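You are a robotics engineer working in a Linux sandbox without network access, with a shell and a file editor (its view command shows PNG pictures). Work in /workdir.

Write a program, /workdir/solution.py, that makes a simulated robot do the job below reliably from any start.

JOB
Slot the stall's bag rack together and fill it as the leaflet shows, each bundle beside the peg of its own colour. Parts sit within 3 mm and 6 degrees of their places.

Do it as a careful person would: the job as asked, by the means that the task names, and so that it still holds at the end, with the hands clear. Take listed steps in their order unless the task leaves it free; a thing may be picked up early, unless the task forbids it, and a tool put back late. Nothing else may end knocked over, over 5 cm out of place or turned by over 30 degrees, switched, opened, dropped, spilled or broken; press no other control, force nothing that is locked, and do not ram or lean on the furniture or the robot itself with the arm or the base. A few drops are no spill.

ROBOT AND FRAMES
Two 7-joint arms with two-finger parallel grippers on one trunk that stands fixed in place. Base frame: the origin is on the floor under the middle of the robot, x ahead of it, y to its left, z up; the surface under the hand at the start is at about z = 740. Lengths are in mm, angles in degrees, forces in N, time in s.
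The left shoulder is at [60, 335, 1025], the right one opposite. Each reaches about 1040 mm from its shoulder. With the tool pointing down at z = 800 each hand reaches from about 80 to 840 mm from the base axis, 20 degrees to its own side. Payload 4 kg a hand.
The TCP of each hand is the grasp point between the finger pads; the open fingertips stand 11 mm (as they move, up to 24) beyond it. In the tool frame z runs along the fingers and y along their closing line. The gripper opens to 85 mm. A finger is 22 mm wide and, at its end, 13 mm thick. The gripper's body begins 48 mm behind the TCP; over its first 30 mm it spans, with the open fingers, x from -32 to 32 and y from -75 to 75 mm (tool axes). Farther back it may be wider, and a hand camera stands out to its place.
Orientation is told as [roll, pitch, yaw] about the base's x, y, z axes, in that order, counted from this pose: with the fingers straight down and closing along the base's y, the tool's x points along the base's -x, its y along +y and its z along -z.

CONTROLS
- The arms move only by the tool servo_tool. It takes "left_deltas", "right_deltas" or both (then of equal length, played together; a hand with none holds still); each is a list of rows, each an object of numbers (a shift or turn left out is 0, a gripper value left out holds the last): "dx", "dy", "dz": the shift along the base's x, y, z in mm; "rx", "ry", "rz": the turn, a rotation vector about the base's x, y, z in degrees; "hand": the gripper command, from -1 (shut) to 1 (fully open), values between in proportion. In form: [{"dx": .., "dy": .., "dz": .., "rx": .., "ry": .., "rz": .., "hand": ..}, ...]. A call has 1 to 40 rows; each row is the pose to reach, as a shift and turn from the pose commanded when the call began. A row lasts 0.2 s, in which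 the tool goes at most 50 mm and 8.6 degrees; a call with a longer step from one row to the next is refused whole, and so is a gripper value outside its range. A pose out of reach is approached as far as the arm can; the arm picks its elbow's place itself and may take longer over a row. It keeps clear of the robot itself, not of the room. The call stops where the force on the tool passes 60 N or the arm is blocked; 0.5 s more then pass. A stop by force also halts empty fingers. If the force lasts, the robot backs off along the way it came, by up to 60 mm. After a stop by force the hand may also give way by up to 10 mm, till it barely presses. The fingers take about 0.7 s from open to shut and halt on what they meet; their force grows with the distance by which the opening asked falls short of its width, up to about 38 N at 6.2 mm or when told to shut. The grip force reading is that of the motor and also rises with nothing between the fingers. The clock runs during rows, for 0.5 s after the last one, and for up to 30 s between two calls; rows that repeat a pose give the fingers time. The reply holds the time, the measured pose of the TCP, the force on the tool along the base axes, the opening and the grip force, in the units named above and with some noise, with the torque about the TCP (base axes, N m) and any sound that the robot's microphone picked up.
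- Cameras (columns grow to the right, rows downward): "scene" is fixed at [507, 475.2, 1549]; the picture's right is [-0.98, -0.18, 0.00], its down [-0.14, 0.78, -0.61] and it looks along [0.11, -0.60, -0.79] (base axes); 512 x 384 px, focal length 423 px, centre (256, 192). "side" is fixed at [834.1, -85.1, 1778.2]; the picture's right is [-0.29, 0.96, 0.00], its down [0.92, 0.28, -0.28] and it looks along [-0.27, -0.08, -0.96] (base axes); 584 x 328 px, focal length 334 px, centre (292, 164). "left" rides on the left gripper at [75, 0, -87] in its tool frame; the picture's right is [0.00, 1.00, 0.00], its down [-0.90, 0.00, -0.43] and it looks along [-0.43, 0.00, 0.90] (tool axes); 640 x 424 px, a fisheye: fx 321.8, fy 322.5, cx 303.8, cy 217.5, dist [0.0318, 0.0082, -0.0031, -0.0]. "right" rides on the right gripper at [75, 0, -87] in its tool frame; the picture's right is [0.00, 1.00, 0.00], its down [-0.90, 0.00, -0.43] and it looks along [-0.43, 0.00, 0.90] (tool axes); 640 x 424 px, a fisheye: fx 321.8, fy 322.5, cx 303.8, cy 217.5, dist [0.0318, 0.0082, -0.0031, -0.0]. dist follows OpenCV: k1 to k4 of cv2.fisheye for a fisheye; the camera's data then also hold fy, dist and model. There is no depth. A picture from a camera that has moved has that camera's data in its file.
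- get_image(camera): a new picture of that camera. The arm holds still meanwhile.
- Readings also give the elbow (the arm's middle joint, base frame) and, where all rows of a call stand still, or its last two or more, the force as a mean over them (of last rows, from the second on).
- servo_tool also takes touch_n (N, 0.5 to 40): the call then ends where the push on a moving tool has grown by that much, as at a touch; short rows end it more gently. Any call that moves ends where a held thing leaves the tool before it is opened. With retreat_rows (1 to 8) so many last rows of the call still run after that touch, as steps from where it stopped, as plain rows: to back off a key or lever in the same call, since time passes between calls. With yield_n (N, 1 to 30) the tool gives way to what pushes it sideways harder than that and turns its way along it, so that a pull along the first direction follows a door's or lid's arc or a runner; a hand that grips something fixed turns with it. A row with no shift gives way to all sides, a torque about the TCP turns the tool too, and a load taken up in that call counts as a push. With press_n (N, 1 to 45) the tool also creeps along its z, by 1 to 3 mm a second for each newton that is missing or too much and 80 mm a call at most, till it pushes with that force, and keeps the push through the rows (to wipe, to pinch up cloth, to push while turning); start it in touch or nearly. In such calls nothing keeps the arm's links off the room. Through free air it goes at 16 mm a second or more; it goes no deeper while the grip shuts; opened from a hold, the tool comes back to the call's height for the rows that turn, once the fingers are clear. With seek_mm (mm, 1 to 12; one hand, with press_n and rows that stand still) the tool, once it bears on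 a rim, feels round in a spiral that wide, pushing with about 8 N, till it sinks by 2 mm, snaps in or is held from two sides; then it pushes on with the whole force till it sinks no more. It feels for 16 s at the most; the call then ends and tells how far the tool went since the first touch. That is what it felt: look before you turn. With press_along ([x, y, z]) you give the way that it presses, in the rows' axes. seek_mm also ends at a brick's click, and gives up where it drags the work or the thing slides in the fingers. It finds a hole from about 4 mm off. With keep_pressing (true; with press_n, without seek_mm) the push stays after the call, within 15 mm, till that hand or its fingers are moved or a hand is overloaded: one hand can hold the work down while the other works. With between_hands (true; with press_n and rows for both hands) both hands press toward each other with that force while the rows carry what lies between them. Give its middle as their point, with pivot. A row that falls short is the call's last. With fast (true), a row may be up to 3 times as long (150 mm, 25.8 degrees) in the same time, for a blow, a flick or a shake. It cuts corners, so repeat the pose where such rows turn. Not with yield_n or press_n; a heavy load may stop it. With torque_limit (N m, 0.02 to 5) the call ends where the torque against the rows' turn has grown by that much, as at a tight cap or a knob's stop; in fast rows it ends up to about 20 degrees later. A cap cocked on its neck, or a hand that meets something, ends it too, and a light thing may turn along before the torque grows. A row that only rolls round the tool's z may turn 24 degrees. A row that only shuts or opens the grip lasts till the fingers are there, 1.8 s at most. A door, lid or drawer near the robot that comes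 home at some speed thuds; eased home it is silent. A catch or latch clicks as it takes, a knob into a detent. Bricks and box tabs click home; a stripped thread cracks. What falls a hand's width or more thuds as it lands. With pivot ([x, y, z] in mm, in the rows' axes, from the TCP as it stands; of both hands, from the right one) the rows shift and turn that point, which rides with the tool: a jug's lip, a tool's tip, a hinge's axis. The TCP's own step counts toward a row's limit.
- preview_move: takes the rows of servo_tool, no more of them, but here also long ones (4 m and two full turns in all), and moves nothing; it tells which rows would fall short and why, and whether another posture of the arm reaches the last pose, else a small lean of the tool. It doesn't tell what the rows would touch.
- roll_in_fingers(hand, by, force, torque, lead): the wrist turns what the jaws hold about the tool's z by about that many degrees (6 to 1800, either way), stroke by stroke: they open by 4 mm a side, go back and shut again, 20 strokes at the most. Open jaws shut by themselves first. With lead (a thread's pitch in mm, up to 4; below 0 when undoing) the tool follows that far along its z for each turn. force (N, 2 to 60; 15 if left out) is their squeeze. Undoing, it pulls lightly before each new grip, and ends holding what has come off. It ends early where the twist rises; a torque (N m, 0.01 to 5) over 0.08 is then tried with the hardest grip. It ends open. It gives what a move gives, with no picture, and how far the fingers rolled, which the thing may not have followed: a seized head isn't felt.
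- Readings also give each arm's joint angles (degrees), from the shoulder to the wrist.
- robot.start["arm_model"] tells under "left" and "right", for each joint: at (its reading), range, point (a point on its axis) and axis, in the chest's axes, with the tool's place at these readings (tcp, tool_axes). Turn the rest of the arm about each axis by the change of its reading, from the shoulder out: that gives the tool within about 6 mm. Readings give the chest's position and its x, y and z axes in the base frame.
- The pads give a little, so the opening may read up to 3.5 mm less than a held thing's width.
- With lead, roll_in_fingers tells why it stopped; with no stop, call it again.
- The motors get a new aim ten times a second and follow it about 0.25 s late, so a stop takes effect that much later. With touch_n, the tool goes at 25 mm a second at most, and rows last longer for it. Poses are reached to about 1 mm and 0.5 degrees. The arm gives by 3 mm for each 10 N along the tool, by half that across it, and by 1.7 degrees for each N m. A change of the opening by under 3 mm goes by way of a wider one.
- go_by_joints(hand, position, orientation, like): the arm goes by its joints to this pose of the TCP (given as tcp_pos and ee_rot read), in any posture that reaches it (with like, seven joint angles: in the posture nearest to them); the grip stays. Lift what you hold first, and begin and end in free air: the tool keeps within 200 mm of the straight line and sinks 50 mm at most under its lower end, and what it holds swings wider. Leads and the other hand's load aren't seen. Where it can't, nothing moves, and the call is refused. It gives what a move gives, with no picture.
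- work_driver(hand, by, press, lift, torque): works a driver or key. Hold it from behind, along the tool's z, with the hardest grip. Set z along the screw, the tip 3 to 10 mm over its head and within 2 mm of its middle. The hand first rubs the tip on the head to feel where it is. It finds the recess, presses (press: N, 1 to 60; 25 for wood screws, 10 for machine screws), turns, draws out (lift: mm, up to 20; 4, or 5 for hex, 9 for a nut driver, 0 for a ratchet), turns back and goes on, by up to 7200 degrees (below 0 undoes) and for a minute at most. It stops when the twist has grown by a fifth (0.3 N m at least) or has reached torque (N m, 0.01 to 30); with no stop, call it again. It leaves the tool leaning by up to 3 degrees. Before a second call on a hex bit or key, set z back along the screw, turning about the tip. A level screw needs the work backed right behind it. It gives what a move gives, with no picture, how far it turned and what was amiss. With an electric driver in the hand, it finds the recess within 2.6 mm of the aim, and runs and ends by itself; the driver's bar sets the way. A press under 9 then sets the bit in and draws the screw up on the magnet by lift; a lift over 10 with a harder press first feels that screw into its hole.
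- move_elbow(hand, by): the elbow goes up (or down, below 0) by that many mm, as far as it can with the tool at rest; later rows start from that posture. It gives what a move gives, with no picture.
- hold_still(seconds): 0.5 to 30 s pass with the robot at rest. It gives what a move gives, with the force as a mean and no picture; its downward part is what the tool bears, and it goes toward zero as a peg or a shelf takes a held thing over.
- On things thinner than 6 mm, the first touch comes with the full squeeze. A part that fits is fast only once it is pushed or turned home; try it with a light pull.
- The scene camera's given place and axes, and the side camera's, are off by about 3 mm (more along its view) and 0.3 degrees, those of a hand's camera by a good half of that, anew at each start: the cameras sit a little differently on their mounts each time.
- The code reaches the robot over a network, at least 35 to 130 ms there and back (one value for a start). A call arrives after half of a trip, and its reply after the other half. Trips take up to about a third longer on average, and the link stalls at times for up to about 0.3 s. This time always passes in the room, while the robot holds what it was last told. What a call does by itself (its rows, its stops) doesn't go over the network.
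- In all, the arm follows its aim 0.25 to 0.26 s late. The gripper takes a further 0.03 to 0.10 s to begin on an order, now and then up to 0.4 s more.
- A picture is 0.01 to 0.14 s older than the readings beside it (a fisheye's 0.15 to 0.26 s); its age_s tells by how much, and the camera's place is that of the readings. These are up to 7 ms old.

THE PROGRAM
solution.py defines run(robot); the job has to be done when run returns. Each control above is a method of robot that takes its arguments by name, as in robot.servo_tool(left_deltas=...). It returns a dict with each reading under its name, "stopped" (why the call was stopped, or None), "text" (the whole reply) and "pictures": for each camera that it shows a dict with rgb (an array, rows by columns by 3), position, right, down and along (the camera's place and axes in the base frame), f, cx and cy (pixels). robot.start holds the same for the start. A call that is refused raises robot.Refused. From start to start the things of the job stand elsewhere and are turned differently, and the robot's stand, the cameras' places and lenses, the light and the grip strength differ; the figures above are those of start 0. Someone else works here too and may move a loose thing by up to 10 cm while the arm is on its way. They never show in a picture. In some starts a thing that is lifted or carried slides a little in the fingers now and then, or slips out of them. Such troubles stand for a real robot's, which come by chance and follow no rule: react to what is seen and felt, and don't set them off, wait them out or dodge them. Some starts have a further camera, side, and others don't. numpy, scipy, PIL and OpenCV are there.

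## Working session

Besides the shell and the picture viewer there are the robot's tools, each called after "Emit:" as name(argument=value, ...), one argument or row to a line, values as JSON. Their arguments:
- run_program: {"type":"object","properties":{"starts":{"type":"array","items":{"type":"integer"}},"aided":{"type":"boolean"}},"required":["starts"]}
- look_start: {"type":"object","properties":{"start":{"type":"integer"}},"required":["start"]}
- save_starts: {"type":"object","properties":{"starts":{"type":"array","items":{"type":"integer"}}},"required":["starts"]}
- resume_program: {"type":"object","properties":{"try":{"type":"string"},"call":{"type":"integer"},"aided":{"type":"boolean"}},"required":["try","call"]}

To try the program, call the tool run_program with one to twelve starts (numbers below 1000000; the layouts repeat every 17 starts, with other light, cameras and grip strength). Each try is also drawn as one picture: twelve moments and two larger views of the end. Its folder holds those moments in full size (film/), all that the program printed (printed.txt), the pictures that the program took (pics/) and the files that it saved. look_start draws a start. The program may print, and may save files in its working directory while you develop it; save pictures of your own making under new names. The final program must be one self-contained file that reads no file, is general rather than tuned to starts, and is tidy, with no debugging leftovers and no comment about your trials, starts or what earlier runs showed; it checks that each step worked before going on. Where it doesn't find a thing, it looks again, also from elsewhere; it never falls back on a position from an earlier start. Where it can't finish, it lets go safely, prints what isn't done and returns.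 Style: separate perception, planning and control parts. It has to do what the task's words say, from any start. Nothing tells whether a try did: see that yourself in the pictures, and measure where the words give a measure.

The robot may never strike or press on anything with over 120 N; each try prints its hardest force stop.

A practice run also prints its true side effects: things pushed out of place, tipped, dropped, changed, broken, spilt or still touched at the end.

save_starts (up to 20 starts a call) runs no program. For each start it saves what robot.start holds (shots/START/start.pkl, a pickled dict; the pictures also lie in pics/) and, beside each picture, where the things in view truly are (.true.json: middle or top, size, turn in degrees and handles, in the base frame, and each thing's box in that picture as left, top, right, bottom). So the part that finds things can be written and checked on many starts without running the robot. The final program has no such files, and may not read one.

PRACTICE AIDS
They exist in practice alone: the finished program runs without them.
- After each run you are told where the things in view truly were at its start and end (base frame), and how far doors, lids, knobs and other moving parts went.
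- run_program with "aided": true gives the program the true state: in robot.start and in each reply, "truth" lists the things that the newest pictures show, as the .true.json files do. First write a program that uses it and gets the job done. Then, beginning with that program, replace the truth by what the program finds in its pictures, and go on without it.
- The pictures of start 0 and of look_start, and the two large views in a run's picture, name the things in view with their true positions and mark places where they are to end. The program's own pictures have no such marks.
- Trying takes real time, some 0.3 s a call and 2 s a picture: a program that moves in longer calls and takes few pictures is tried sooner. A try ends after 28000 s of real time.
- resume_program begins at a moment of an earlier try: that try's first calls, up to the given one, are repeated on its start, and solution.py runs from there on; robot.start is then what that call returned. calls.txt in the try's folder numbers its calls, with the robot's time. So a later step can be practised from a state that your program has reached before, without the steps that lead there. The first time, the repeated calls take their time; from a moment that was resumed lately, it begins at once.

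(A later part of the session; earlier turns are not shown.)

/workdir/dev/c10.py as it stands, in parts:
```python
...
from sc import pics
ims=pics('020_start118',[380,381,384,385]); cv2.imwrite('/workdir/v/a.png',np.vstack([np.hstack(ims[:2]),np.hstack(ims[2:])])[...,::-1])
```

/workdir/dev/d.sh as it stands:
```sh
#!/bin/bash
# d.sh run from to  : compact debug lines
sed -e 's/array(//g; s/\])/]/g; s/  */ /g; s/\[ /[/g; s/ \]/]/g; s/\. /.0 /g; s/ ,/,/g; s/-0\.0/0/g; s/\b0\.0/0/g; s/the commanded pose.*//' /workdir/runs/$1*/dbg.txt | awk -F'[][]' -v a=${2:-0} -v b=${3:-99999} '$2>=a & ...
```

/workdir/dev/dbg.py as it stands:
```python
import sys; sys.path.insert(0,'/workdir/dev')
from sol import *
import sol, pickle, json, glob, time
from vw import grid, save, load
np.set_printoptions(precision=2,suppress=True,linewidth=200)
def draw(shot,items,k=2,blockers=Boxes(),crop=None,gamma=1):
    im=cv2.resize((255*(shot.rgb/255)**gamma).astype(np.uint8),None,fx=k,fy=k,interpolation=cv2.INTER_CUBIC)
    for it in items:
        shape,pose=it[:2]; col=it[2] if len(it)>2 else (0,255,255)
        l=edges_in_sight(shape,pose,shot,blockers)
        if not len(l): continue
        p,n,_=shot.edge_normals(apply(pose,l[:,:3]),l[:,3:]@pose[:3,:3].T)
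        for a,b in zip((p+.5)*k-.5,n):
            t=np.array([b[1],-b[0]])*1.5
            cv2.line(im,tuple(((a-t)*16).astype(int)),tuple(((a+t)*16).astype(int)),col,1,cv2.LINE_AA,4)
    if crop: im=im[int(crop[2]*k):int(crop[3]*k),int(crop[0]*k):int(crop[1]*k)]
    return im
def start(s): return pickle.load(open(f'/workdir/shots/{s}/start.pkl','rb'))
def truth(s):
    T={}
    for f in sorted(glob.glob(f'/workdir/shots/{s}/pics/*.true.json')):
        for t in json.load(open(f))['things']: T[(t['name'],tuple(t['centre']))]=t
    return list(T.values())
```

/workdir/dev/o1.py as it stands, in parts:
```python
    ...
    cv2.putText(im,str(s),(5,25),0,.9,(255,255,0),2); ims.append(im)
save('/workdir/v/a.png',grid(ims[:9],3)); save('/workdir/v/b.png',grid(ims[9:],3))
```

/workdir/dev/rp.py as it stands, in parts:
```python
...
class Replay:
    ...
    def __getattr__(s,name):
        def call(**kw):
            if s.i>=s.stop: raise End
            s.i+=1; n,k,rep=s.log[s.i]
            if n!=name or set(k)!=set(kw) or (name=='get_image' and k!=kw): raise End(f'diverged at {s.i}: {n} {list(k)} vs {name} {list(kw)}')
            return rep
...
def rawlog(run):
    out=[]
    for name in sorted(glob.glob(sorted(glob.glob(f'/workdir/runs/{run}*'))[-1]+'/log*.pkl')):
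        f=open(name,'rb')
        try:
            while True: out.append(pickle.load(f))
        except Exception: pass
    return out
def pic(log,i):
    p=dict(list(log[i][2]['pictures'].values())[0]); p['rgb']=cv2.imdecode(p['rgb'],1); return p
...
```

```bash
cd /workdir; sed -n 400,682p src/55_plan.py; sed -n 155,185p src/70_job.py
```

```text
        found = []
        for heading in range(0, 360, 15):
            moves = np.array([shift(*apply(turn(Z, lengthwise + heading), run * X)) for run in runs])
            gaps = body.gaps(moves, others, 2.0)
            free = (gaps > min(gaps[0], 0) - 3) & (scene.room_at(place_of(moves @ pose)) > 25)
            ways = []
            for move in moves[np.minimum.accumulate(free) & (runs > 15)][::-3]:
                count = sum(np.sum(hand.gaps(move @ poses[::stride], others, 3.0) > 2) for hand, poses in tools if len(poses))
                ways.append((40 / (count + 1) + length(place_of(move)) / 25 + 3 * (heading % 180 > 0), place_of(move)))
            found += sorted(ways, key=lambda way: way[0])[:2]
        return sorted(found, key=lambda way: way[0])

    def shove(self, part):
        """A chain of one move, in which the shut fingers slide a fallen part out of a corner."""
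        scene, pose = self.scene, self.scene.pose(part.place)
        if not (part.place.awry or part.shape is PEG and (part.place.frame == 'table' or pose[2, 2] < 0.9)):
            return None
        others, hand, found = scene.obstacles([part]).near(place_of(pose), 450), gripper_boxes(0, APPROACH), []
        for (cost, slide), drag in itertools.product(self.slides(part), (False, True)):
            if found and cost + 14 * drag > cheapest(found).cost:
                continue
            starts, run = nudges(part.shape, pose, unit(slide), others, drag), slide + RUN_UP * unit(slide) * (not drag)
            paths = np.array([shift(*share * run) for share in np.linspace(0, 1, int(length(run) / 12) + 2)])[:, None] @ starts
            gaps = hand.gaps(paths.reshape(-1, 4, 4), others, 10.0).reshape(paths.shape[:2]).min(0)
            aside = length(np.cross(apply(starts, [finger_reach(0) * Z])[:, 0] - place_of(pose), unit(slide)))
            for arm in self.arms if len(starts) else ():
                costs = (cost + 14 * drag + aside / 8 + clearance_cost(gaps) / 2 + angle(starts[:, :3, 2], -Z) / 15
                         + 2 * self.wear(part, arm, inv(pose) @ starts))
                costs[arm.margin(paths).min(0) < 1] = np.inf
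                if np.isfinite(costs.min()):
                    found.append(Move(part, arm, inv(pose) @ starts[costs.argmin()], 0.0, costs.min(), slide=run, drag=drag))
        return [cheapest(found)] if found else None

    def centre(self, part):
        """A chain of one move, in which the shut fingers push a bundle by its end to the middle of its own bay."""
        scene, seat = self.scene, seats_for(part)[0]
        meant = scene.pose(seat)
        offset = apply(inv(meant), place_of(scene.pose(part.place)))
        if part.shape is not BUNDLE or part.place.awry or length(offset) > 8:
            return None
        end, tilts = np.sign(offset[0]), np.tile((0, -12, 12, -24, 24), 2)
        poses = np.array([pinch(end * (BUNDLE.size[0] / 2 + FINGER), BUNDLE.size[2] / 2 - 16, tilt, yaw)
                          for tilt, yaw in zip(tilts, np.repeat((90, -90), 5))]) @ shift(z=-finger_reach(0))
        slide = -end * RUN_UP * meant[:3, 0]
        costs = abs(tilts) / 12 + clearance_cost(gripper_boxes(0).gaps(meant @ poses, scene.obstacles([part]), 10.0))
        move = cheapest(Move(part, arm, pose, 0.0, cost + 0.08 * max(45 - margin, 0), target=seat, slide=slide)
                        for arm in self.arms for pose, cost, margin in zip(poses, costs, arm.margin(meant @ poses))
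                        if margin > 1)
        return move and [move]

    def destinations(self, part):
        """The seats and the stops that a held part may be taken to, as lists of places, best first."""
        return [[seat] for seat in self.seats(part) if part in self.scene.due()], self.stops_for(part)[::-1]

    def onward(self, part, arm, grasp, width, regrip=False, places=None):
        """Where a held part can go: to its seat, to a stop, or to either of them by way of the other hand."""
        held = GRASPS[part.shape].only(grasp, width)
        seats, stops = places or self.destinations(part)
        to_seat, to_stop = (self.set_down, seats), (self.set_down, stops)
        by_hand = (self.hand_over, seats + stops)
        if by_stem(part, grasp):
            ways = [by_hand]
        elif part.shape is PEG:
            ways = [to_seat, to_stop][::-1 if regrip else 1] + [(self.lend, seats + stops)]
        elif regrip or not usual(grasp):
            ways = [to_stop, by_hand, to_seat] if regrip or part.shape is BUNDLE else [by_hand, to_stop, to_seat]
        else:
            ways = [to_seat, to_stop, by_hand] if part.shape is BUNDLE else [to_seat, (self.hand_over, seats), to_stop, by_hand]
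        return next((move for way, choices in ways for places in choices if (move := way(part, arm, held, places))), None)

    def set_down(self, part, arm, held, places):
        """The best move of a held part to one of some places, but for those where that has failed twice."""
        failed = [move.target for move in self.failures[part, arm] if move.target and not move.pick]
        found = [(*self.options(part, place, arm, False, grasps=held), place) for place in places
                 if sum(distance(place.local, target.local) < 1 for target in failed) < 2]
        return cheapest(Move(part, arm, held.poses[0], held.width, costs[0], None, place, puts[0])
                        for costs, puts, place in found)

    def other(self, arm):
        return self.arms[arm is self.arms[0]]

    def takings(self, part, giver, held, grasps, extra):
        """The other arm's best ways to take a held part over in mid-air, as moves and the numbers of their grasps."""
        taker, opening = self.other(giver), grasps.openings[-1]
        giving = (gripper_boxes(held.width) + gripper_boxes(held.width + held.play, APPROACH)).at(held.poses[0])
        costs = np.tile(extra + grasps.costs + self.wear(part, taker, grasps.poses), len(grasps.symmetries))
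        tools, live = (grasps.symmetries[:, None] @ grasps.poses).reshape(-1, 4, 4), np.isfinite(costs)
        gaps = np.minimum(gripper_boxes(opening, MEETING_APPROACH).gaps(tools[live], giving, 30.0),
                          gripper_boxes(opening).gaps(tools[live] @ shift(z=-MEETING_APPROACH), giving, 80.0) - 40)
        costs[live] += clearance_cost((gaps - 5) / 2.5) + 3 * abs(tools[live, :3, 1] @ held.poses[0, :3, 1])
        for index in np.argsort(costs)[:8]:
            if np.isfinite(costs[index]) and (pose := self.meeting(giver, held.poses[0], taker, tools[index])) is not None:
                turned, g = divmod(index, len(grasps.poses))
                yield Move(part, taker, grasps.poses[g], grasps.width, costs[index] + 22,
                           Option(pose @ grasps.symmetries[turned], opening, 0.0), offer=pose @ held.poses[0]), g

    @lru_cache(64)
    def puts(self, part, place, arm):
        return self.options(part, place, arm, False)

    def hand_over(self, part, giver, held, places):
        """The other arm's move that takes a held part over and brings it to one of some places."""
        found = [self.puts(part, place, self.other(giver)) for place in places]
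        put_costs = np.array([costs for costs, _ in found])
        for move, g in self.takings(part, giver, held, GRASPS[part.shape], put_costs.min(0)) if places else ():
            best = put_costs[:, g].argmin()
            move.target, move.put = places[best], found[best][1][g]
            return move
        return None

    def lend(self, peg, giver, held, places):
        """The other arm's move that holds a peg by its stem, so that the giver can take it anew to one of some places."""
        for move, _ in self.takings(peg, giver, held, STEM_GRASPS, 0):
            back = self.hand_over(peg, move.arm, STEM_GRASPS.only(move.grasp, move.width), places)
            move.cost += back.cost if back else np.inf
            return cheapest([move])
        return None

    def meeting(self, giver, giving, taker, taking):
        """A pose for a part in mid-air at which both arms reach their grasps on it; None if there is none."""
        across = apply(giving, -giver.hand * Z) - apply(taking, -taker.hand * Z)
        poses = MEETINGS @ turn(swing(giver.sign * across, Y)) @ shift(*-place_of(giving + taking) / 2)
        merits = np.min([arm.margin(poses @ grasp @ shift(z=-back)) for arm, grasp in ((giver, giving), (taker, taking))
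                         for back in (0, MEETING_APPROACH)], 0)
        merits = np.where(merits > 12, np.minimum(merits, 70), -np.inf)
        merits -= 40 * np.maximum((poses @ giving)[:, 2, 2], (poses @ taking)[:, 2, 2])
        body = gripper_boxes(85, APPROACH).at(giving) + gripper_boxes(85, MEETING_APPROACH).at(taking)
        best = np.argsort(-merits)[:200]
        best = best[np.isfinite(merits[best]) & (body.gaps(poses[best], self.scene.obstacles(), 60.0) > 45)]
        return poses[best[0]] if len(best) and length(across) > 230 else None

    def free_places(self, part, yaws):
        """For each arm and yaw, the two nearest places where a part can stand on the table and is in nothing's way."""
        scene = self.scene
        points, room = scene.table
        here = place_of(scene.pose(part.place) if part.place else scene.frames['rack'])
        busy = [PEG.boxes.at(scene.pose(peg.place)) for peg in scene.all(PEG) if peg.place]
        busy += [scene.FIXTURES[name].boxes.at(scene.frames[name]) for name in ('rack', 'stand') if name in scene.frames]
        obstacles = scene.boxes([part]) + sum(busy, Boxes()).grown(65)
        spots = points[(room > 30) & (points[:, :2] % 10 == 0).all(1)]
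        spots = spots[np.argsort(length(spots - here))]
        found = []
        for yaw, arm in itertools.product(yaws, self.arms):
            poses = np.tile(level(0, 0, part.shape.size[2] / 2, yaw), (len(spots), 1, 1))
            poses[:, :3, 3] += spots
            above = np.tile(turn(Z, 180) @ DOWN, (len(spots), 1, 1))
            above[:, :3, 3] = spots + 140 * Z
            poses = poses[arm.margin(above) > 0]
            poses = poses[scene.room_at(apply(poses, part.shape.boxes.corners())).min(1) > 12]
            poses = poses[part.shape.boxes.gaps(poses, obstacles, 80.0) > (50 if part.shape is POST else 28)]
            for _ in range(2):
                found += [Place('table', pose) for pose in poses[:1]]
                poses = poses[(length(place_of(poses)[:, None] - place_of(poses[:1])) > 70).all(1)]
        return found

    def last_resort(self, arm, part, grip, width):
        """A tool pose that lays a held part on the roomiest bit of table within reach; a peg is laid on its side."""
        def strain(poses):
            return np.maximum(20 - np.minimum(arm.margin(poses), arm.margin(shift(z=100) @ poses)), 0)

        def over(spots, axes):
            poses = np.tile(axes, (len(spots), 1, 1))
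            poses[:, :3, 3] = spots - [*apply(axes, place_of(grip))[:2], apply(axes, body.corners())[:, 2].min()]
            return poses

        (points, room), stances = self.scene.table, [turn(Z, 180) @ DOWN]
        things, body = self.scene.boxes(), part.shape.boxes.at(grip) + gripper_boxes(width)
        merits = np.minimum(np.minimum(room, things.distances(points).min(1)), 170) - 10 * strain(over(points, stances[0]))
        best = np.argsort(-merits)[:900:3]
        if part.shape is PEG and abs(grip[2, 2]) > 0.7:
            stances = [turn(Z, yaw) @ DOWN @ turn(Y, lean) for yaw in range(90, 271, 30) for lean in (50, -50)]
        poses = np.concatenate([over(points[best], axes) for axes in stances])
        merits = np.tile(merits[best], len(stances)) - 10 * strain(poses) + 5 * np.minimum(body.gaps(poses, things, 25.0), 25)
        return poses[merits.argmax()]

    def stops_for(self, part):
        """Where a part can be set down to be gripped anew, as lists in the order in which it would pass them."""
        scene = self.scene
        if part.shape is PEG:
            return [scene.vacant([Place('bar', shift(x, 0, PEG.HALF), SOCKET_DEPTH) for x in BAR_HOLES])]
        if part.shape is BUNDLE:
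            bare = not any(other.seat or scene.on_rack(other) for other in scene.parts if other is not part)
            on_base = [Place('rack', level(0, y, BUNDLE.size[2] / 2)) for y in (-50, 0)]
            return [on_base if bare else [], self.free_places(part, (0, 90))]
        if part.shape is POST:
            sockets = [Place('bar', post_in_bar(np.eye(4), x), SOCKET_DEPTH) for x in BAR_POSTS]
            return [scene.vacant(sockets, part) or self.free_places(part, (0,))]
        height, depth = STAND_FLOOR + part.shape.size[2] / 2, STAND.size[2] - STAND_FLOOR
        slots = STAND_SLOTS if part.shape is SIGN else STAND_SLOTS[1:-1]      # one of the end slots is narrower
        return [scene.vacant([Place('stand', shift(0, y, height), depth) for y in slots], part)]

    def chain(self, part, stops):
        """The moves that bring a part to one of the last stops, led by any that clear bundles or posts out of its way."""
        def near(shape, places):
            spots = np.reshape([place_of(self.scene.pose(place)) for place in places], (-1, 3))
            return [other for other in self.scene.all(shape) if other is not part and other.place and not other.seat
                    and shape.boxes.at(self.scene.pose(other.place)).distances(spots).min(initial=np.inf) < 110]

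        best = self.moves(part, stops)
        if cost_of(best) < 32 * len(best or ()):
            return best
        loose = near(BUNDLE, [part.place]) + near(POST, [part.place, *stops[-1][:1]])
        aside = {other: self.moves(other, self.stops_for(other)) for other in loose}
        for count in (1, 2, 3):
            for blockers in itertools.combinations([other for other in loose if aside[other]], count):
                clearing = [move for other in blockers for move in aside[other]]
                if cost_of(clearing) + 12 < cost_of(best) and (rest := self.moves(part, stops, blockers)):
                    best = min(best, clearing + rest, key=cost_of)
        return best

    def seats(self, part):
        """A part's open seats that nothing lies on; the farthest is to be filled first, so as not to hide the others."""
        scene = self.scene
        strays = scene.boxes([part, *scene.FIXTURES, *(other for other in scene.parts if other.seat)])
        seats = [seat for seat in scene.open_seats(part)
                 if part.shape.boxes.gaps(shift(z=seat.depth / 2)[None] @ scene.pose(seat), strays)[0] > -2]
        return sorted(seats, key=lambda seat: -round(scene.pose(seat)[0, 3] / 30))

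    def to_seat(self, part):
        seats = self.seats(part)
        return self.chain(part, [*self.stops_for(part), seats[:1]]) if seats else None

    def to_stop(self, part):
        return self.chain(part, self.stops_for(part))

    def next_move(self):
        """What to do next, by the leaflet's order; None if there is no way on.

        Fallen things are first taken up and stray ones taken off the rack, and lying pegs are stood in the bar while
        the bare base still leaves room to turn them.
        """
        scene = self.scene
        loose = [part for part in scene.parts if part.place and not part.seat and self.tries(part) < self.MOST_TRIES]
        todo = [part for part in loose if part in scene.due()]
        on_rack = [part for part in loose if scene.on_rack(part)]
        strays = [part for part in loose if part.place.awry or (part in on_rack and part not in todo)]
        lying = [part for part in loose if part.shape is PEG and scene.pose(part.place)[2, 2] < 0.9
                 and self.tries(part) < 3 and not any(other.seat for other in scene.parts)]
        ready = [part for part in todo if part not in strays]
        for plan, parts in [(self.to_stop, strays), (self.to_stop, lying), (self.centre, ready),
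                            (self.to_seat, [part for part in ready if part in on_rack]), (self.shove, on_rack),
                            *((self.to_seat, [part]) for part in ready if part.shape is BUNDLE),
                            (self.to_seat, ready), (self.shove, todo), (self.shove, strays)]:
            if chain := min(map(plan, parts), key=cost_of, default=None):
                return chain[0]
        return None

    def lookouts(self, hands, eyes, spot):
        """Poses that see a spot from one of some eye points, best first, for hands given with their arms and poses."""
        obstacles = self.scene.obstacles() + Boxes.spanning((0, 1500, -1500, 1500, TABLE, TABLE + 150))
        target, found = np.r_[spot[:2], TABLE + 50], []
        for (hand, arm, present), eye in itertools.product(hands, eyes):
            poses = poses_seeing(eye, target)
            poses = poses[arm.margin(poses) > 15]
            poses = poses[gripper_boxes(85).gaps(poses, obstacles, 40.0) > 30]
            if len(poses):
                effort = (length(place_of(poses - present)) / 1500 + length((poses - present)[:, :3, 0]) / 8
                          + np.maximum(60 - arm.margin(poses), 0) / 200 - arm.sign * spot[1] / 500
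                          + length(eye - eyes.mean(0)) / 300)
                found.append((effort.min(), hand, poses[effort.argmin()]))
        return [(hand, pose) for _, hand, pose in sorted(found, key=lambda entry: entry[0])]

    def watchposts(self, arm, present, part, pose, tool, working):
        """Poses from which an idle hand's camera adds most to the working hand's own view of a part, best first."""
        blockers = self.scene.boxes([part]) + working
        target = place_of(pose) - 0.3 * part.shape.size[2] * Z
        freedoms = sliding_freedoms(inv(tool) @ pose)
        own = insight(part.shape, pose, place_of(tool @ CAMERA_MOUNT), blockers, freedoms) + 0.05 * np.eye(freedoms.sum())
        obstacles = self.scene.obstacles() + Boxes.spanning((0, 1500, -1500, 1500, TABLE, TABLE + 110))
        swept = sum((working.at(shift(z=z)) for z in (-110, -55, 15)), Boxes())
        body, found = gripper_boxes(85), []
        choices = [poses_seeing(eye, target) for eye in eyes_round(target, 320, (30, 45, 58))]
        for poses in [present[None][in_view(present[None], target)], *choices]:
            poses = poses[arm.margin(poses) > 20]
            poses = poses[body.gaps(poses, obstacles, 40.0) > 30]
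            poses = poses[arm.gaps(poses, body, swept) > 50]
            if len(poses):
                seen = insight(part.shape, pose, place_of(poses[0] @ CAMERA_MOUNT), blockers, freedoms)
                effort = (length(place_of(poses - present)) / 1500 + length((poses - present)[:, :3, 0]) / 8
                          + np.maximum(60 - arm.margin(poses), 0) / 200)
                merit = np.log(np.linalg.eigvalsh(own + seen)[0]) - effort.min() + 0.3 * (effort.min() < 0.02)
                found.append((merit, poses[effort.argmin()]))
        return [pose for _, pose in sorted(found, key=lambda entry: -entry[0])]
                shots.append(hand.look())
                break
        return shots

    def watch(self, hand):
        """Bring the other hand to where it sees the part that this one holds; tells whether there is such a place."""
        watcher = hand.other
        if watcher.wound_up:
            self.park(watcher)
        posts = self.planner.watchposts(watcher.arm, watcher.pose, hand.part, hand.pose @ hand.grip, hand.pose, hand.boxes())
        for post in posts[:6]:
            if distance(post, watcher.pose) < 0.01 and watcher.width > 80:
                return True
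            if legs := self.way(watcher, post, 85.0):
                return watcher.follow(legs, 85.0)
        return False

    def look_at(self, hand, target, watched):
        """Pictures of a place from the working hand and the watching one, tied to the place's fixture."""
        shots = [hand.look()] + ([hand.other.look()] if watched else [])
        if target.frame == 'table':
            return shots
        tied = self.observer.register(target.frame, shots, hand.load().at(hand.pose).grown(1.0))
        if not tied:
            raise Lost(f'the {target.frame} is not where it was')
        return tied

    # ---- one move

    def reach_for(self, hand, move, way_out):
        """Bring the open fingers round a part, looking at it on the way; returns the part's pose as gripped."""
```

```bash
cd /workdir/dev; cat ../src/40_scene.py; grep -n "red bundle" ../runs/023_start128/dbg.txt | head -40 | cut -c1-170
```

```text
# ======================================================================================================
# What is known about the table
# ======================================================================================================

@dataclass(eq=False)
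class Place:
    """A place for a part, in one of the scene's frames."""
    frame: str
    local: np.ndarray
    depth: float = 0.0                # how far the part sinks in between other things
    awry: bool = False                # the part has fallen there, and does not stand as such parts do


@dataclass(eq=False)
class Part:
    shape: Shape
    colour: str
    place: Place = None               # None while it is held or lost
    seat: Place = None                # the seat in the rack that it fills
    held: bool = False
    last: np.ndarray = None           # its pose when it was lost
    nudges: int = 0                   # how often it has been pushed toward the middle of its bay

    def __str__(self):
        return f'{self.colour} {self.shape.name}' if self.shape in (PEG, BUNDLE) else self.shape.name


def seats_for(part):
    """The seats in the rack that a part may fill."""
    def seat(x, y, foot, depth):
        middle = -PEG.TIP if part.shape is PEG else part.shape.size[2] / 2
        return Place('rack', level(x, y, foot + middle, 90 * (part.shape is SIDE)), depth)

    if part.shape is SIDE:
        return [seat(x, 0, -SOCKET_DEPTH, SOCKET_DEPTH) for x in (GROOVE_X, -GROOVE_X)]
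    if part.shape is WALL:
        return [seat(0, y, 0, SIDE.size[2] - SOCKET_DEPTH) for y in WALL_Y]
    if part.shape is POST:
        return [seat(x, POST_Y, -SOCKET_DEPTH, SOCKET_DEPTH) for x in (-POST_X, POST_X)]
    if part.shape is SIGN:
        depth = POST_SLOT + SIGN_NOTCH
        return [seat(0, POST_Y, POST.size[2] - SOCKET_DEPTH - depth, depth)]
    y = BAY_Y[COLOURS.index(part.colour)]
    return [seat(PEG_X, y, -SOCKET_DEPTH, SOCKET_DEPTH) if part.shape is PEG else seat(0, y, 0, WALL.size[2])]


class Scene:
    FIXTURES = {'rack': BASE, 'bar': BAR, 'stand': STAND, 'leaflet': LEAFLET}

    def __init__(self):
        self.frames = {'table': np.eye(4)}
        self.parts = ([Part(SIDE, 'teal') for _ in range(2)] + [Part(WALL, 'wood') for _ in WALL_Y]
                      + [Part(PEG, colour) for colour in COLOURS] + [Part(POST, 'wood') for _ in range(2)]
                      + [Part(SIGN, 'orange')] + [Part(BUNDLE, colour) for colour in COLOURS])
        self.table = np.zeros((0, 3)), np.zeros(0)

    def all(self, shape):
        return [part for part in self.parts if part.shape is shape]

    def missing(self, shape):
        return [part for part in self.all(shape) if not part.place and not part.held]

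    def due(self):
        """The parts that the leaflet's present step still asks for."""
        waiting = [part for part in self.parts if not part.seat]
        return [part for part in waiting if part.shape is waiting[0].shape]

    def middle(self):
        """The middle of the base, or of the workspace as long as the base has not been found."""
        if 'rack' not in self.frames:
            return shift(*np.reshape(WORKSPACE, (2, 2)).mean(1), TABLE)
        return BASE.boxes.at(self.frames['rack']).poses[0]

    def on_rack(self, part):
        x, y, _ = apply(inv(self.frames['rack']), place_of(self.pose(part.place))) if part.place else (np.inf,) * 3
        return BASE_OUTLINE[0] < x < BASE_OUTLINE[1] and BASE_OUTLINE[2] < y < BASE_OUTLINE[3]

    def plates(self):
        return [part for part in self.parts if part.shape in (SIDE, WALL, SIGN)]

    def pose(self, place):
        return self.frames[place.frame] @ place.local

    def place_at(self, part, pose):
        """A part's pose as a place: in the frame of the fixture in which it stands, if there is one."""
        shape = part.shape
        lifted = np.array([shift(z=z) @ pose for z in np.arange(0, 3.1, 0.5)])
        pose = lifted[np.argmax(shape.boxes.gaps(lifted, self.floors()) > -0.3)]
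        body, lean = shape.boxes.at(pose), angle(pose[:3, 2], Z)
        bottom = body.heights()[0].min()
        beside = [box.heights()[1][0] for box in self.boxes([part, 'leaflet']).each()
                  if body.gaps(np.eye(4)[None], box)[0] < 5]
        depth = float(np.clip(max(beside, default=0) - bottom, 0, 70))
        upright = shape is PEG or lean < (4 if shape in (POST, BUNDLE) else 12)
        foot = apply(pose, [(0, 0, shape.boxes.heights()[0].min())])
        for name in {PEG: ('rack', 'bar'), POST: ('rack', 'bar'), BUNDLE: ('rack',)}.get(shape, ('stand',)):
            if upright and name in self.frames:
                gap = self.FIXTURES[name].boxes.at(self.frames[name]).distances(foot).min()
                if gap < 3 and (depth > 6 or shape in (PEG, BUNDLE)):
                    return Place(name, inv(self.frames[name]) @ pose, depth)
        standing = shape is PEG or (shape in (POST, BUNDLE) and upright and bottom < TABLE + 4)
        return Place('table', pose, depth, awry=not standing)

    def lose(self, part, pose=None):
        part.last = self.pose(part.place) if pose is None else pose
        part.place, part.seat, part.held = None, None, False

    def stored(self, name):
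        return [part for part in self.parts if part.place and part.place.frame == name]

    def forget(self, name):
        for part in self.stored(name):
            part.place = None
        del self.frames[name]

    def fast(self, name):
        """The parts that stand in a fixture without play."""
        return [part for part in self.stored(name) if part.shape in (SIDE, WALL, POST) and (part.seat or name == 'bar')]

    def model(self, name):
        """A fixture together with the parts that stand fast in it, as one shape."""
        return assembly([(self.FIXTURES[name], np.eye(4))] + [(part.shape, part.place.local) for part in self.fast(name)])

    def things(self, without=()):
        """The shapes and poses of everything on the table but some parts, or fixtures given by name."""
        return ([(shape, self.frames[name]) for name, shape in self.FIXTURES.items()
                 if name in self.frames and name not in without]
                + [(part.shape, self.pose(part.place)) for part in self.parts if part.place and part not in without])

    def boxes(self, without=()):
        return sum((shape.boxes.at(pose) for shape, pose in self.things(without)), Boxes())

    def room_at(self, spots):
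        """How far spots lie from the table's edge and from anything unknown."""
        points, room = self.table
        cells = np.clip(np.round((spots - points[0])[..., :2] / 5), 0, (points[-1] - points[0])[:2] / 5).astype(int)
        return room.reshape(-1, int(np.ptp(points[:, 0]) / 5) + 1)[cells[..., 1], cells[..., 0]]

    def floors(self):
        return Boxes.spanning((0, 1500, -1500, 1500, TABLE - 100, TABLE)) + self.boxes([*self.parts, 'leaflet'])

    def obstacles(self, without=()):
        """What a hand has to keep clear of; it may come very near to the surfaces that parts rest on."""
        return self.floors().at(shift(z=-1.5)) + self.boxes([*without, 'rack', 'bar', 'stand'])

    def lookalikes(self, peg):
        """The things that show a peg's colour too."""
        others = [part for part in self.parts if part is peg or part.colour != peg.colour]
        return self.boxes([*others, 'rack', 'bar', 'stand']).grown(2.5)

    def vacant(self, places, part=None):
        """Those of some places that are empty, but for a part that lies awry there."""
        taken = self.boxes([*self.FIXTURES, *([part] if part and part.place and part.place.awry else [])])
        return [place for place in places
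                if place.frame in self.frames and taken.distances(place_of(self.pose(place))[None]).min(initial=99) > 5]

    def open_seats(self, part):
        taken = [other.seat.local for other in self.parts if other.seat and other is not part]
        return [seat for seat in seats_for(part) if all(distance(seat.local, local) > 1 for local in taken)]
261:[397] MOVE red bundle right pick  ('rack', [0.0, 72.0, 52.0], (21.0, np.float64(0.0))) pad [-0.  0. 40.] [ 0.  0. -1.] 20 t 832.6
262:[399]    confirm red bundle (0.43, 63, array([ 2.9, -4. , -0.1,  0. , -0. ,  0.4]))
265:[411]    in hand red bundle 149 (0.47, array([-0.2, -1.4, -0.2])) (0.52, array([-0.3, -2.4, -0.3])) 
268:[414]    in hand red bundle 150 (0.47, array([ 0. , -0.7, -0.1])) (0.56, array([-2.3, -3.4,  2.5])) 
272:[417]    in hand red bundle 124 (0.47, array([ 0.3, -0. ,  0.2])) (0.51, array([-0.5, -1. ,  3. ])) 
276:[420]    in hand red bundle 124 (0.44, array([-0.1, -0.3,  0.2])) (0.51, array([-1.2, -0.5,  1.6])) 
280:[423]    in hand red bundle 121 (0.36, array([ 0.6, -0.4,  0.2])) (0.51, array([-2.3,  1.1,  3.8])) SLID
285:[429]    in hand red bundle 150 (0.29, array([-0.8,  0.2, -0. ])) (0.53, array([-2.8, -0.9,  4.5])) SLID
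288:[432]    in hand red bundle 167 (0.48, array([-0. ,  0.4,  0. ])) (0.5, array([-0.1,  0.4,  0.1])) 
292:[435]    in hand red bundle 143 (0.37, array([0.2, 0.2, 0. ])) (0.44, array([-0.5, -0.4,  2.7])) 
296:[441]    in hand red bundle 163 (0.48, array([-0.8,  1. ,  0.2])) (0.56, array([-1.2,  0.1,  1.9])) 
299:[444]    in hand red bundle 164 (0.43, array([0.1, 0.1, 0.2])) (0.52, array([-0.4, -1. ,  1.8])) 
303:[447]    in hand red bundle 141 (0.33, array([ 0. , -0. ,  0.1])) (0.43, array([-0.1,  0.7,  2.8])) 
307:[450]    in hand red bundle 138 (0.33, array([-0.1,  0.5,  0. ])) (0.43, array([-2.5, -2.9,  6.6])) 
311:[456]    in hand red bundle 163 (0.2, array([ 0.1,  0.1, -0. ])) (0.43, array([-3.3, -0.3,  6.8])) SLID
314:[459]    in hand red bundle 161 (0.48, array([ 0.1,  0.1, -0. ])) (0.48, array([ 0.2,  0.2, -0.2])) 
317:[462]    in hand red bundle 161 (0.46, array([ 0.4, -0.3, -0.2])) (0.41, array([-0.7, -3. ,  2.9])) 
321:[465]    in hand red bundle 140 (0.34, array([0.2, 0.4, 0. ])) (0.4, array([-0.5,  0.1,  2.7])) 
325:[468]    in hand red bundle 140 (0.31, array([-0.1,  0.8,  0.1])) (0.51, array([-1.1,  0.5,  1.8])) SLID
329:[471]    in hand red bundle 138 (0.29, array([-0.2,  0.6, -0. ])) (0.4, array([-1.2,  1. ,  3.2])) SLID
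333:[474] Setback: the red bundle does not go in
334:[478]    examine red bundle 16 (0.41, 152, array([-5.2, -0.6,  5.5, -0.5,  7. , -0.5])) (0.33, 149, array([-5.2,  0.6, -5.4, -0.4, -7.5,  0.4]))
335:[478] MOVE red bundle right   ('table', [750.0, -360.0, 792.0], (0.0, np.float64(0.0))) pad [-2.  0. 40.] [ 0.3 -0.  -0.9] 2 t 998.1
337:[482]    examine red bundle 12 (0.48, 50, array([ 0.5,  0.5, -1.9,  0.7,  6.8,  0. ])) (0.53, 49, array([-3.9,  0.2, -0.3, -0.1, -5.3, -0.1]))
339:[482] MOVE red bundle right   ('table', [750.0, -360.0, 792.0], (0.0, np.float64(0.0))) pad [-1.  0. 40.] [ 0.4 -0.  -0.9] 2 t 1012.7
340:[485]    in hand red bundle 50 (0.54, array([-0. ,  0.3, -0.1])) (0.5, array([ 0.1,  0.4, -0.2])) 
342:[487]    in hand red bundle 50 (0.5, array([0.1, 0. , 0. ])) (0.5, array([0.1, 0. , 0. ])) 
346:[490]    in hand red bundle 50 (0.28, array([-0.1,  0.1, -0. ])) (0.44, array([ -0.6, -21.1,   4. ])) 
348:[493]    verify red bundle 0.47 83 [-0.3 -2.1 -0.  -0.   0.   0.2]
352:[517]    confirm red bundle None
356:[517] missing ['red bundle'] ['table', 'rack', 'leaflet', 'bar', 'stand']
359:[525] FOUND red bundle (array([ 750., -288.,  804.]), array([-0.16, -0.01,  0.99]), 'table', True, 17)
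360:[525] MOVE red bundle right pick  None pad [ 0.  0. 32.] [ 0.  0. -1.] 6 t 1124.6
361:[527]    confirm red bundle (0.77, 74, array([ 0.3, -0.3, -2.5,  0.1,  0. ,  0.1]))
364:[538]    examine red bundle 2 (0.63, 171, array([ 1.8, -0. , -1.5,  0.1, -1.4, -0.4])) (0.68, 168, array([ 2.8, -0.8,  2.2,  1.2,  1.7,  0.7]))
366:[538] MOVE red bundle right   ('rack', [0.0, 72.0, 52.0], (30.0, np.float64(0.0))) pad [-2. -0. 32.] [-0. -0. -1.] 20 t 1181.3
368:[545]    in hand red bundle 164 (0.44, array([ 0.1, -0.1, -0. ])) (0.77, array([-2.5,  1.2,  1.5])) SLID
371:[548]    in hand red bundle 166 (0.77, array([ 0. , -0.1, -0. ])) (0.75, array([ 0.1, -0.2, -0. ])) 
374:[551]    in hand red bundle 160 (0.66, array([-0.3,  0.5, -0.1])) (0.68, array([-0.4,  0.8, -0.3])) 
377:[554]    in hand red bundle 117 (0.82, array([ 0.4, -0.4, -0.1])) (0.86, array([ 0.6, -0.5, -0.3])) 
```

```bash
cd /workdir/dev; W=190 ./d.sh 023_start128 395 436 | cut -c1-200; cat > /tmp/a2.py <<'E'
import sys; sys.path.insert(0,'/workdir/dev')
from rp import *
log=rawlog(sys.argv[1]); ids=eval(sys.argv[2])
ims=[]
for i in ids:
    if log[i][0]=='get_image': 
        im=pic(log,i)['rgb'].copy(); cv2.putText(im,str(i),(5,20),0,.7,(255,255,0),2); ims.append(im)
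if len(ims)%2: ims.append(0*ims[0])
rows=[np.hstack(ims[k:k+2]) for k in range(0,len(ims),2)]
cv2.imwrite('/workdir/v/a.png',np.vstack(rows[:3])[...,::-1])
if len(rows)>3: cv2.imwrite('/workdir/v/b.png',np.vstack(rows[3:6])[...,::-1])
E
cp /tmp/a2.py pv.py; OMP_NUM_THREADS=1 python3 pv.py 023_start128 "[398,399,410,411,422,423]"
```

```text
[397] register [(0.91, 556, [-0.5, 0.4, -0.6, 0.1]), (0.79, 691, [0.4, -0.3, -1.8, -0.])]
[397] verify sign 0.79 222 [0 0 1.0 0.4 -0.3 0.]
[397] MOVE red bundle right pick ('rack', [0, 72.0, 52.0], (21.0, np.float64(0))) pad [0 0 40.] [0 0 -1.] 20 t 832.6
[399] confirm red bundle (0.43, 63, [2.9, -4.0, -0.1, 0, 0, 0.4])
[402] width 34.0
[411] register [(0.82, 415, [0.1, -0.3, -1.5, -0.1]), (0.85, 474, [2.0, -2.0, -0.2, -0.3])]
[411] in hand red bundle 149 (0.47, [-0.2, -1.4, -0.2]) (0.52, [-0.3, -2.4, -0.3]) 
[411] change [-0.6 -0.3 0.1 0 0.2 0.]
[414] register [(0.86, 411, [-0.4, -0.1, -0.5, -0.]), (0.87, 388, [1.9, -1.5, 1.3, -0.3])]
[414] in hand red bundle 150 (0.47, [0, -0.7, -0.1]) (0.56, [-2.3, -3.4, 2.5]) 
[414] change [0.2 -0.2 -0.2 0 0.1 -0.]
[415] servo right [-0.4 1.2 -30.1 0.1 0.1 0.1] [-1.0 1.0 -3.3] stopped in row 9 (right hand): the force on the tool changed by as much as was asked; the 
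[417] register [(0.8, 391, [0.5, 0, -1.3, -0.2]), (0.86, 375, [1.3, -1.4, 1.8, -0.2])]
[417] in hand red bundle 124 (0.47, [0.3, 0, 0.2]) (0.51, [-0.5, -1.0, 3.]) 
[417] change [-0.4 0 1.3 0 -0.2 0.3]
[418] servo right [0.3 0.3 -30.3 -0.1 0.5 -0.4] [-0.3 -0.4 -0.3] stopped in row 4 (right hand): the force on the tool changed by as much as was asked; the 
[420] register [(0.79, 397, [-0.1, -1.0, 1.9, 0.3]), (0.88, 378, [0.7, -1.2, 2.9, -0.1])]
[420] in hand red bundle 124 (0.44, [-0.1, -0.3, 0.2]) (0.51, [-1.2, -0.5, 1.6]) 
[420] change [0.6 -0.9 -2.1 0 -0.2 -0.3]
[421] servo right [-1.6 2.0 -25.2 -0.1 0.4 0.1] [-0.2 -0.1 -3.1] stopped in row 4 (right hand): the force on the tool changed by as much as was asked; the 
[423] register [(0.83, 385, [0.2, 1.4, -0.6, -0.2]), (0.85, 376, [0.8, -0.4, 1.4, -0.2])]
[423] in hand red bundle 121 (0.36, [0.6, -0.4, 0.2]) (0.51, [-2.3, 1.1, 3.8]) SLID
[423] change [0.9 1.4 1.5 0 -3.8 0.3]
[424] servo right [-0.5 -0.5 -5.2 0 0.2 -0.3] [-0.8 -0.4 2.8] 
[425] servo right [-1.9 0.2 -27.9 0 -0.1 -0.2] [0.3 0 -1.6] stopped in row 5 (right hand): the force on the tool changed by as much as was asked; the 
[429] register [(0.82, 454, [-0.3, -0.8, -0.4, 0.3]), (0.87, 388, [0.6, -1.7, 1.9, -0.2])]
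[429] in hand red bundle 150 (0.29, [-0.8, 0.2, -0.]) (0.53, [-2.8, -0.9, 4.5]) SLID
[429] change [2.2 -0.7 -0.7 0 -4.5 -0.2]
[432] register [(0.79, 484, [-0.3, 0.6, 0.8, -0.1]), (0.88, 385, [0.8, -0.9, 2.2, -0.5])]
[432] in hand red bundle 167 (0.48, [0, 0.4, 0.]) (0.5, [-0.1, 0.4, 0.1]) 
[432] change [0.1 0.6 -0.4 0 0 0.1]
[433] servo right [-4.7 -0.8 -29.3 0 0.3 -0.3] [0.1 0.3 -3.3] stopped in row 9 (right hand): the force on the tool changed by as much as was asked; the 
[435] register [(0.75, 461, [0.3, 0.1, -0.7, -0.1]), (0.88, 378, [1.2, -1.6, 1.5, -0.3])]
[435] in hand red bundle 143 (0.37, [0.2, 0.2, 0.]) (0.44, [-0.5, -0.4, 2.7]) 
[435] change [-0.4 0.1 0.7 0 0 0.1]
```

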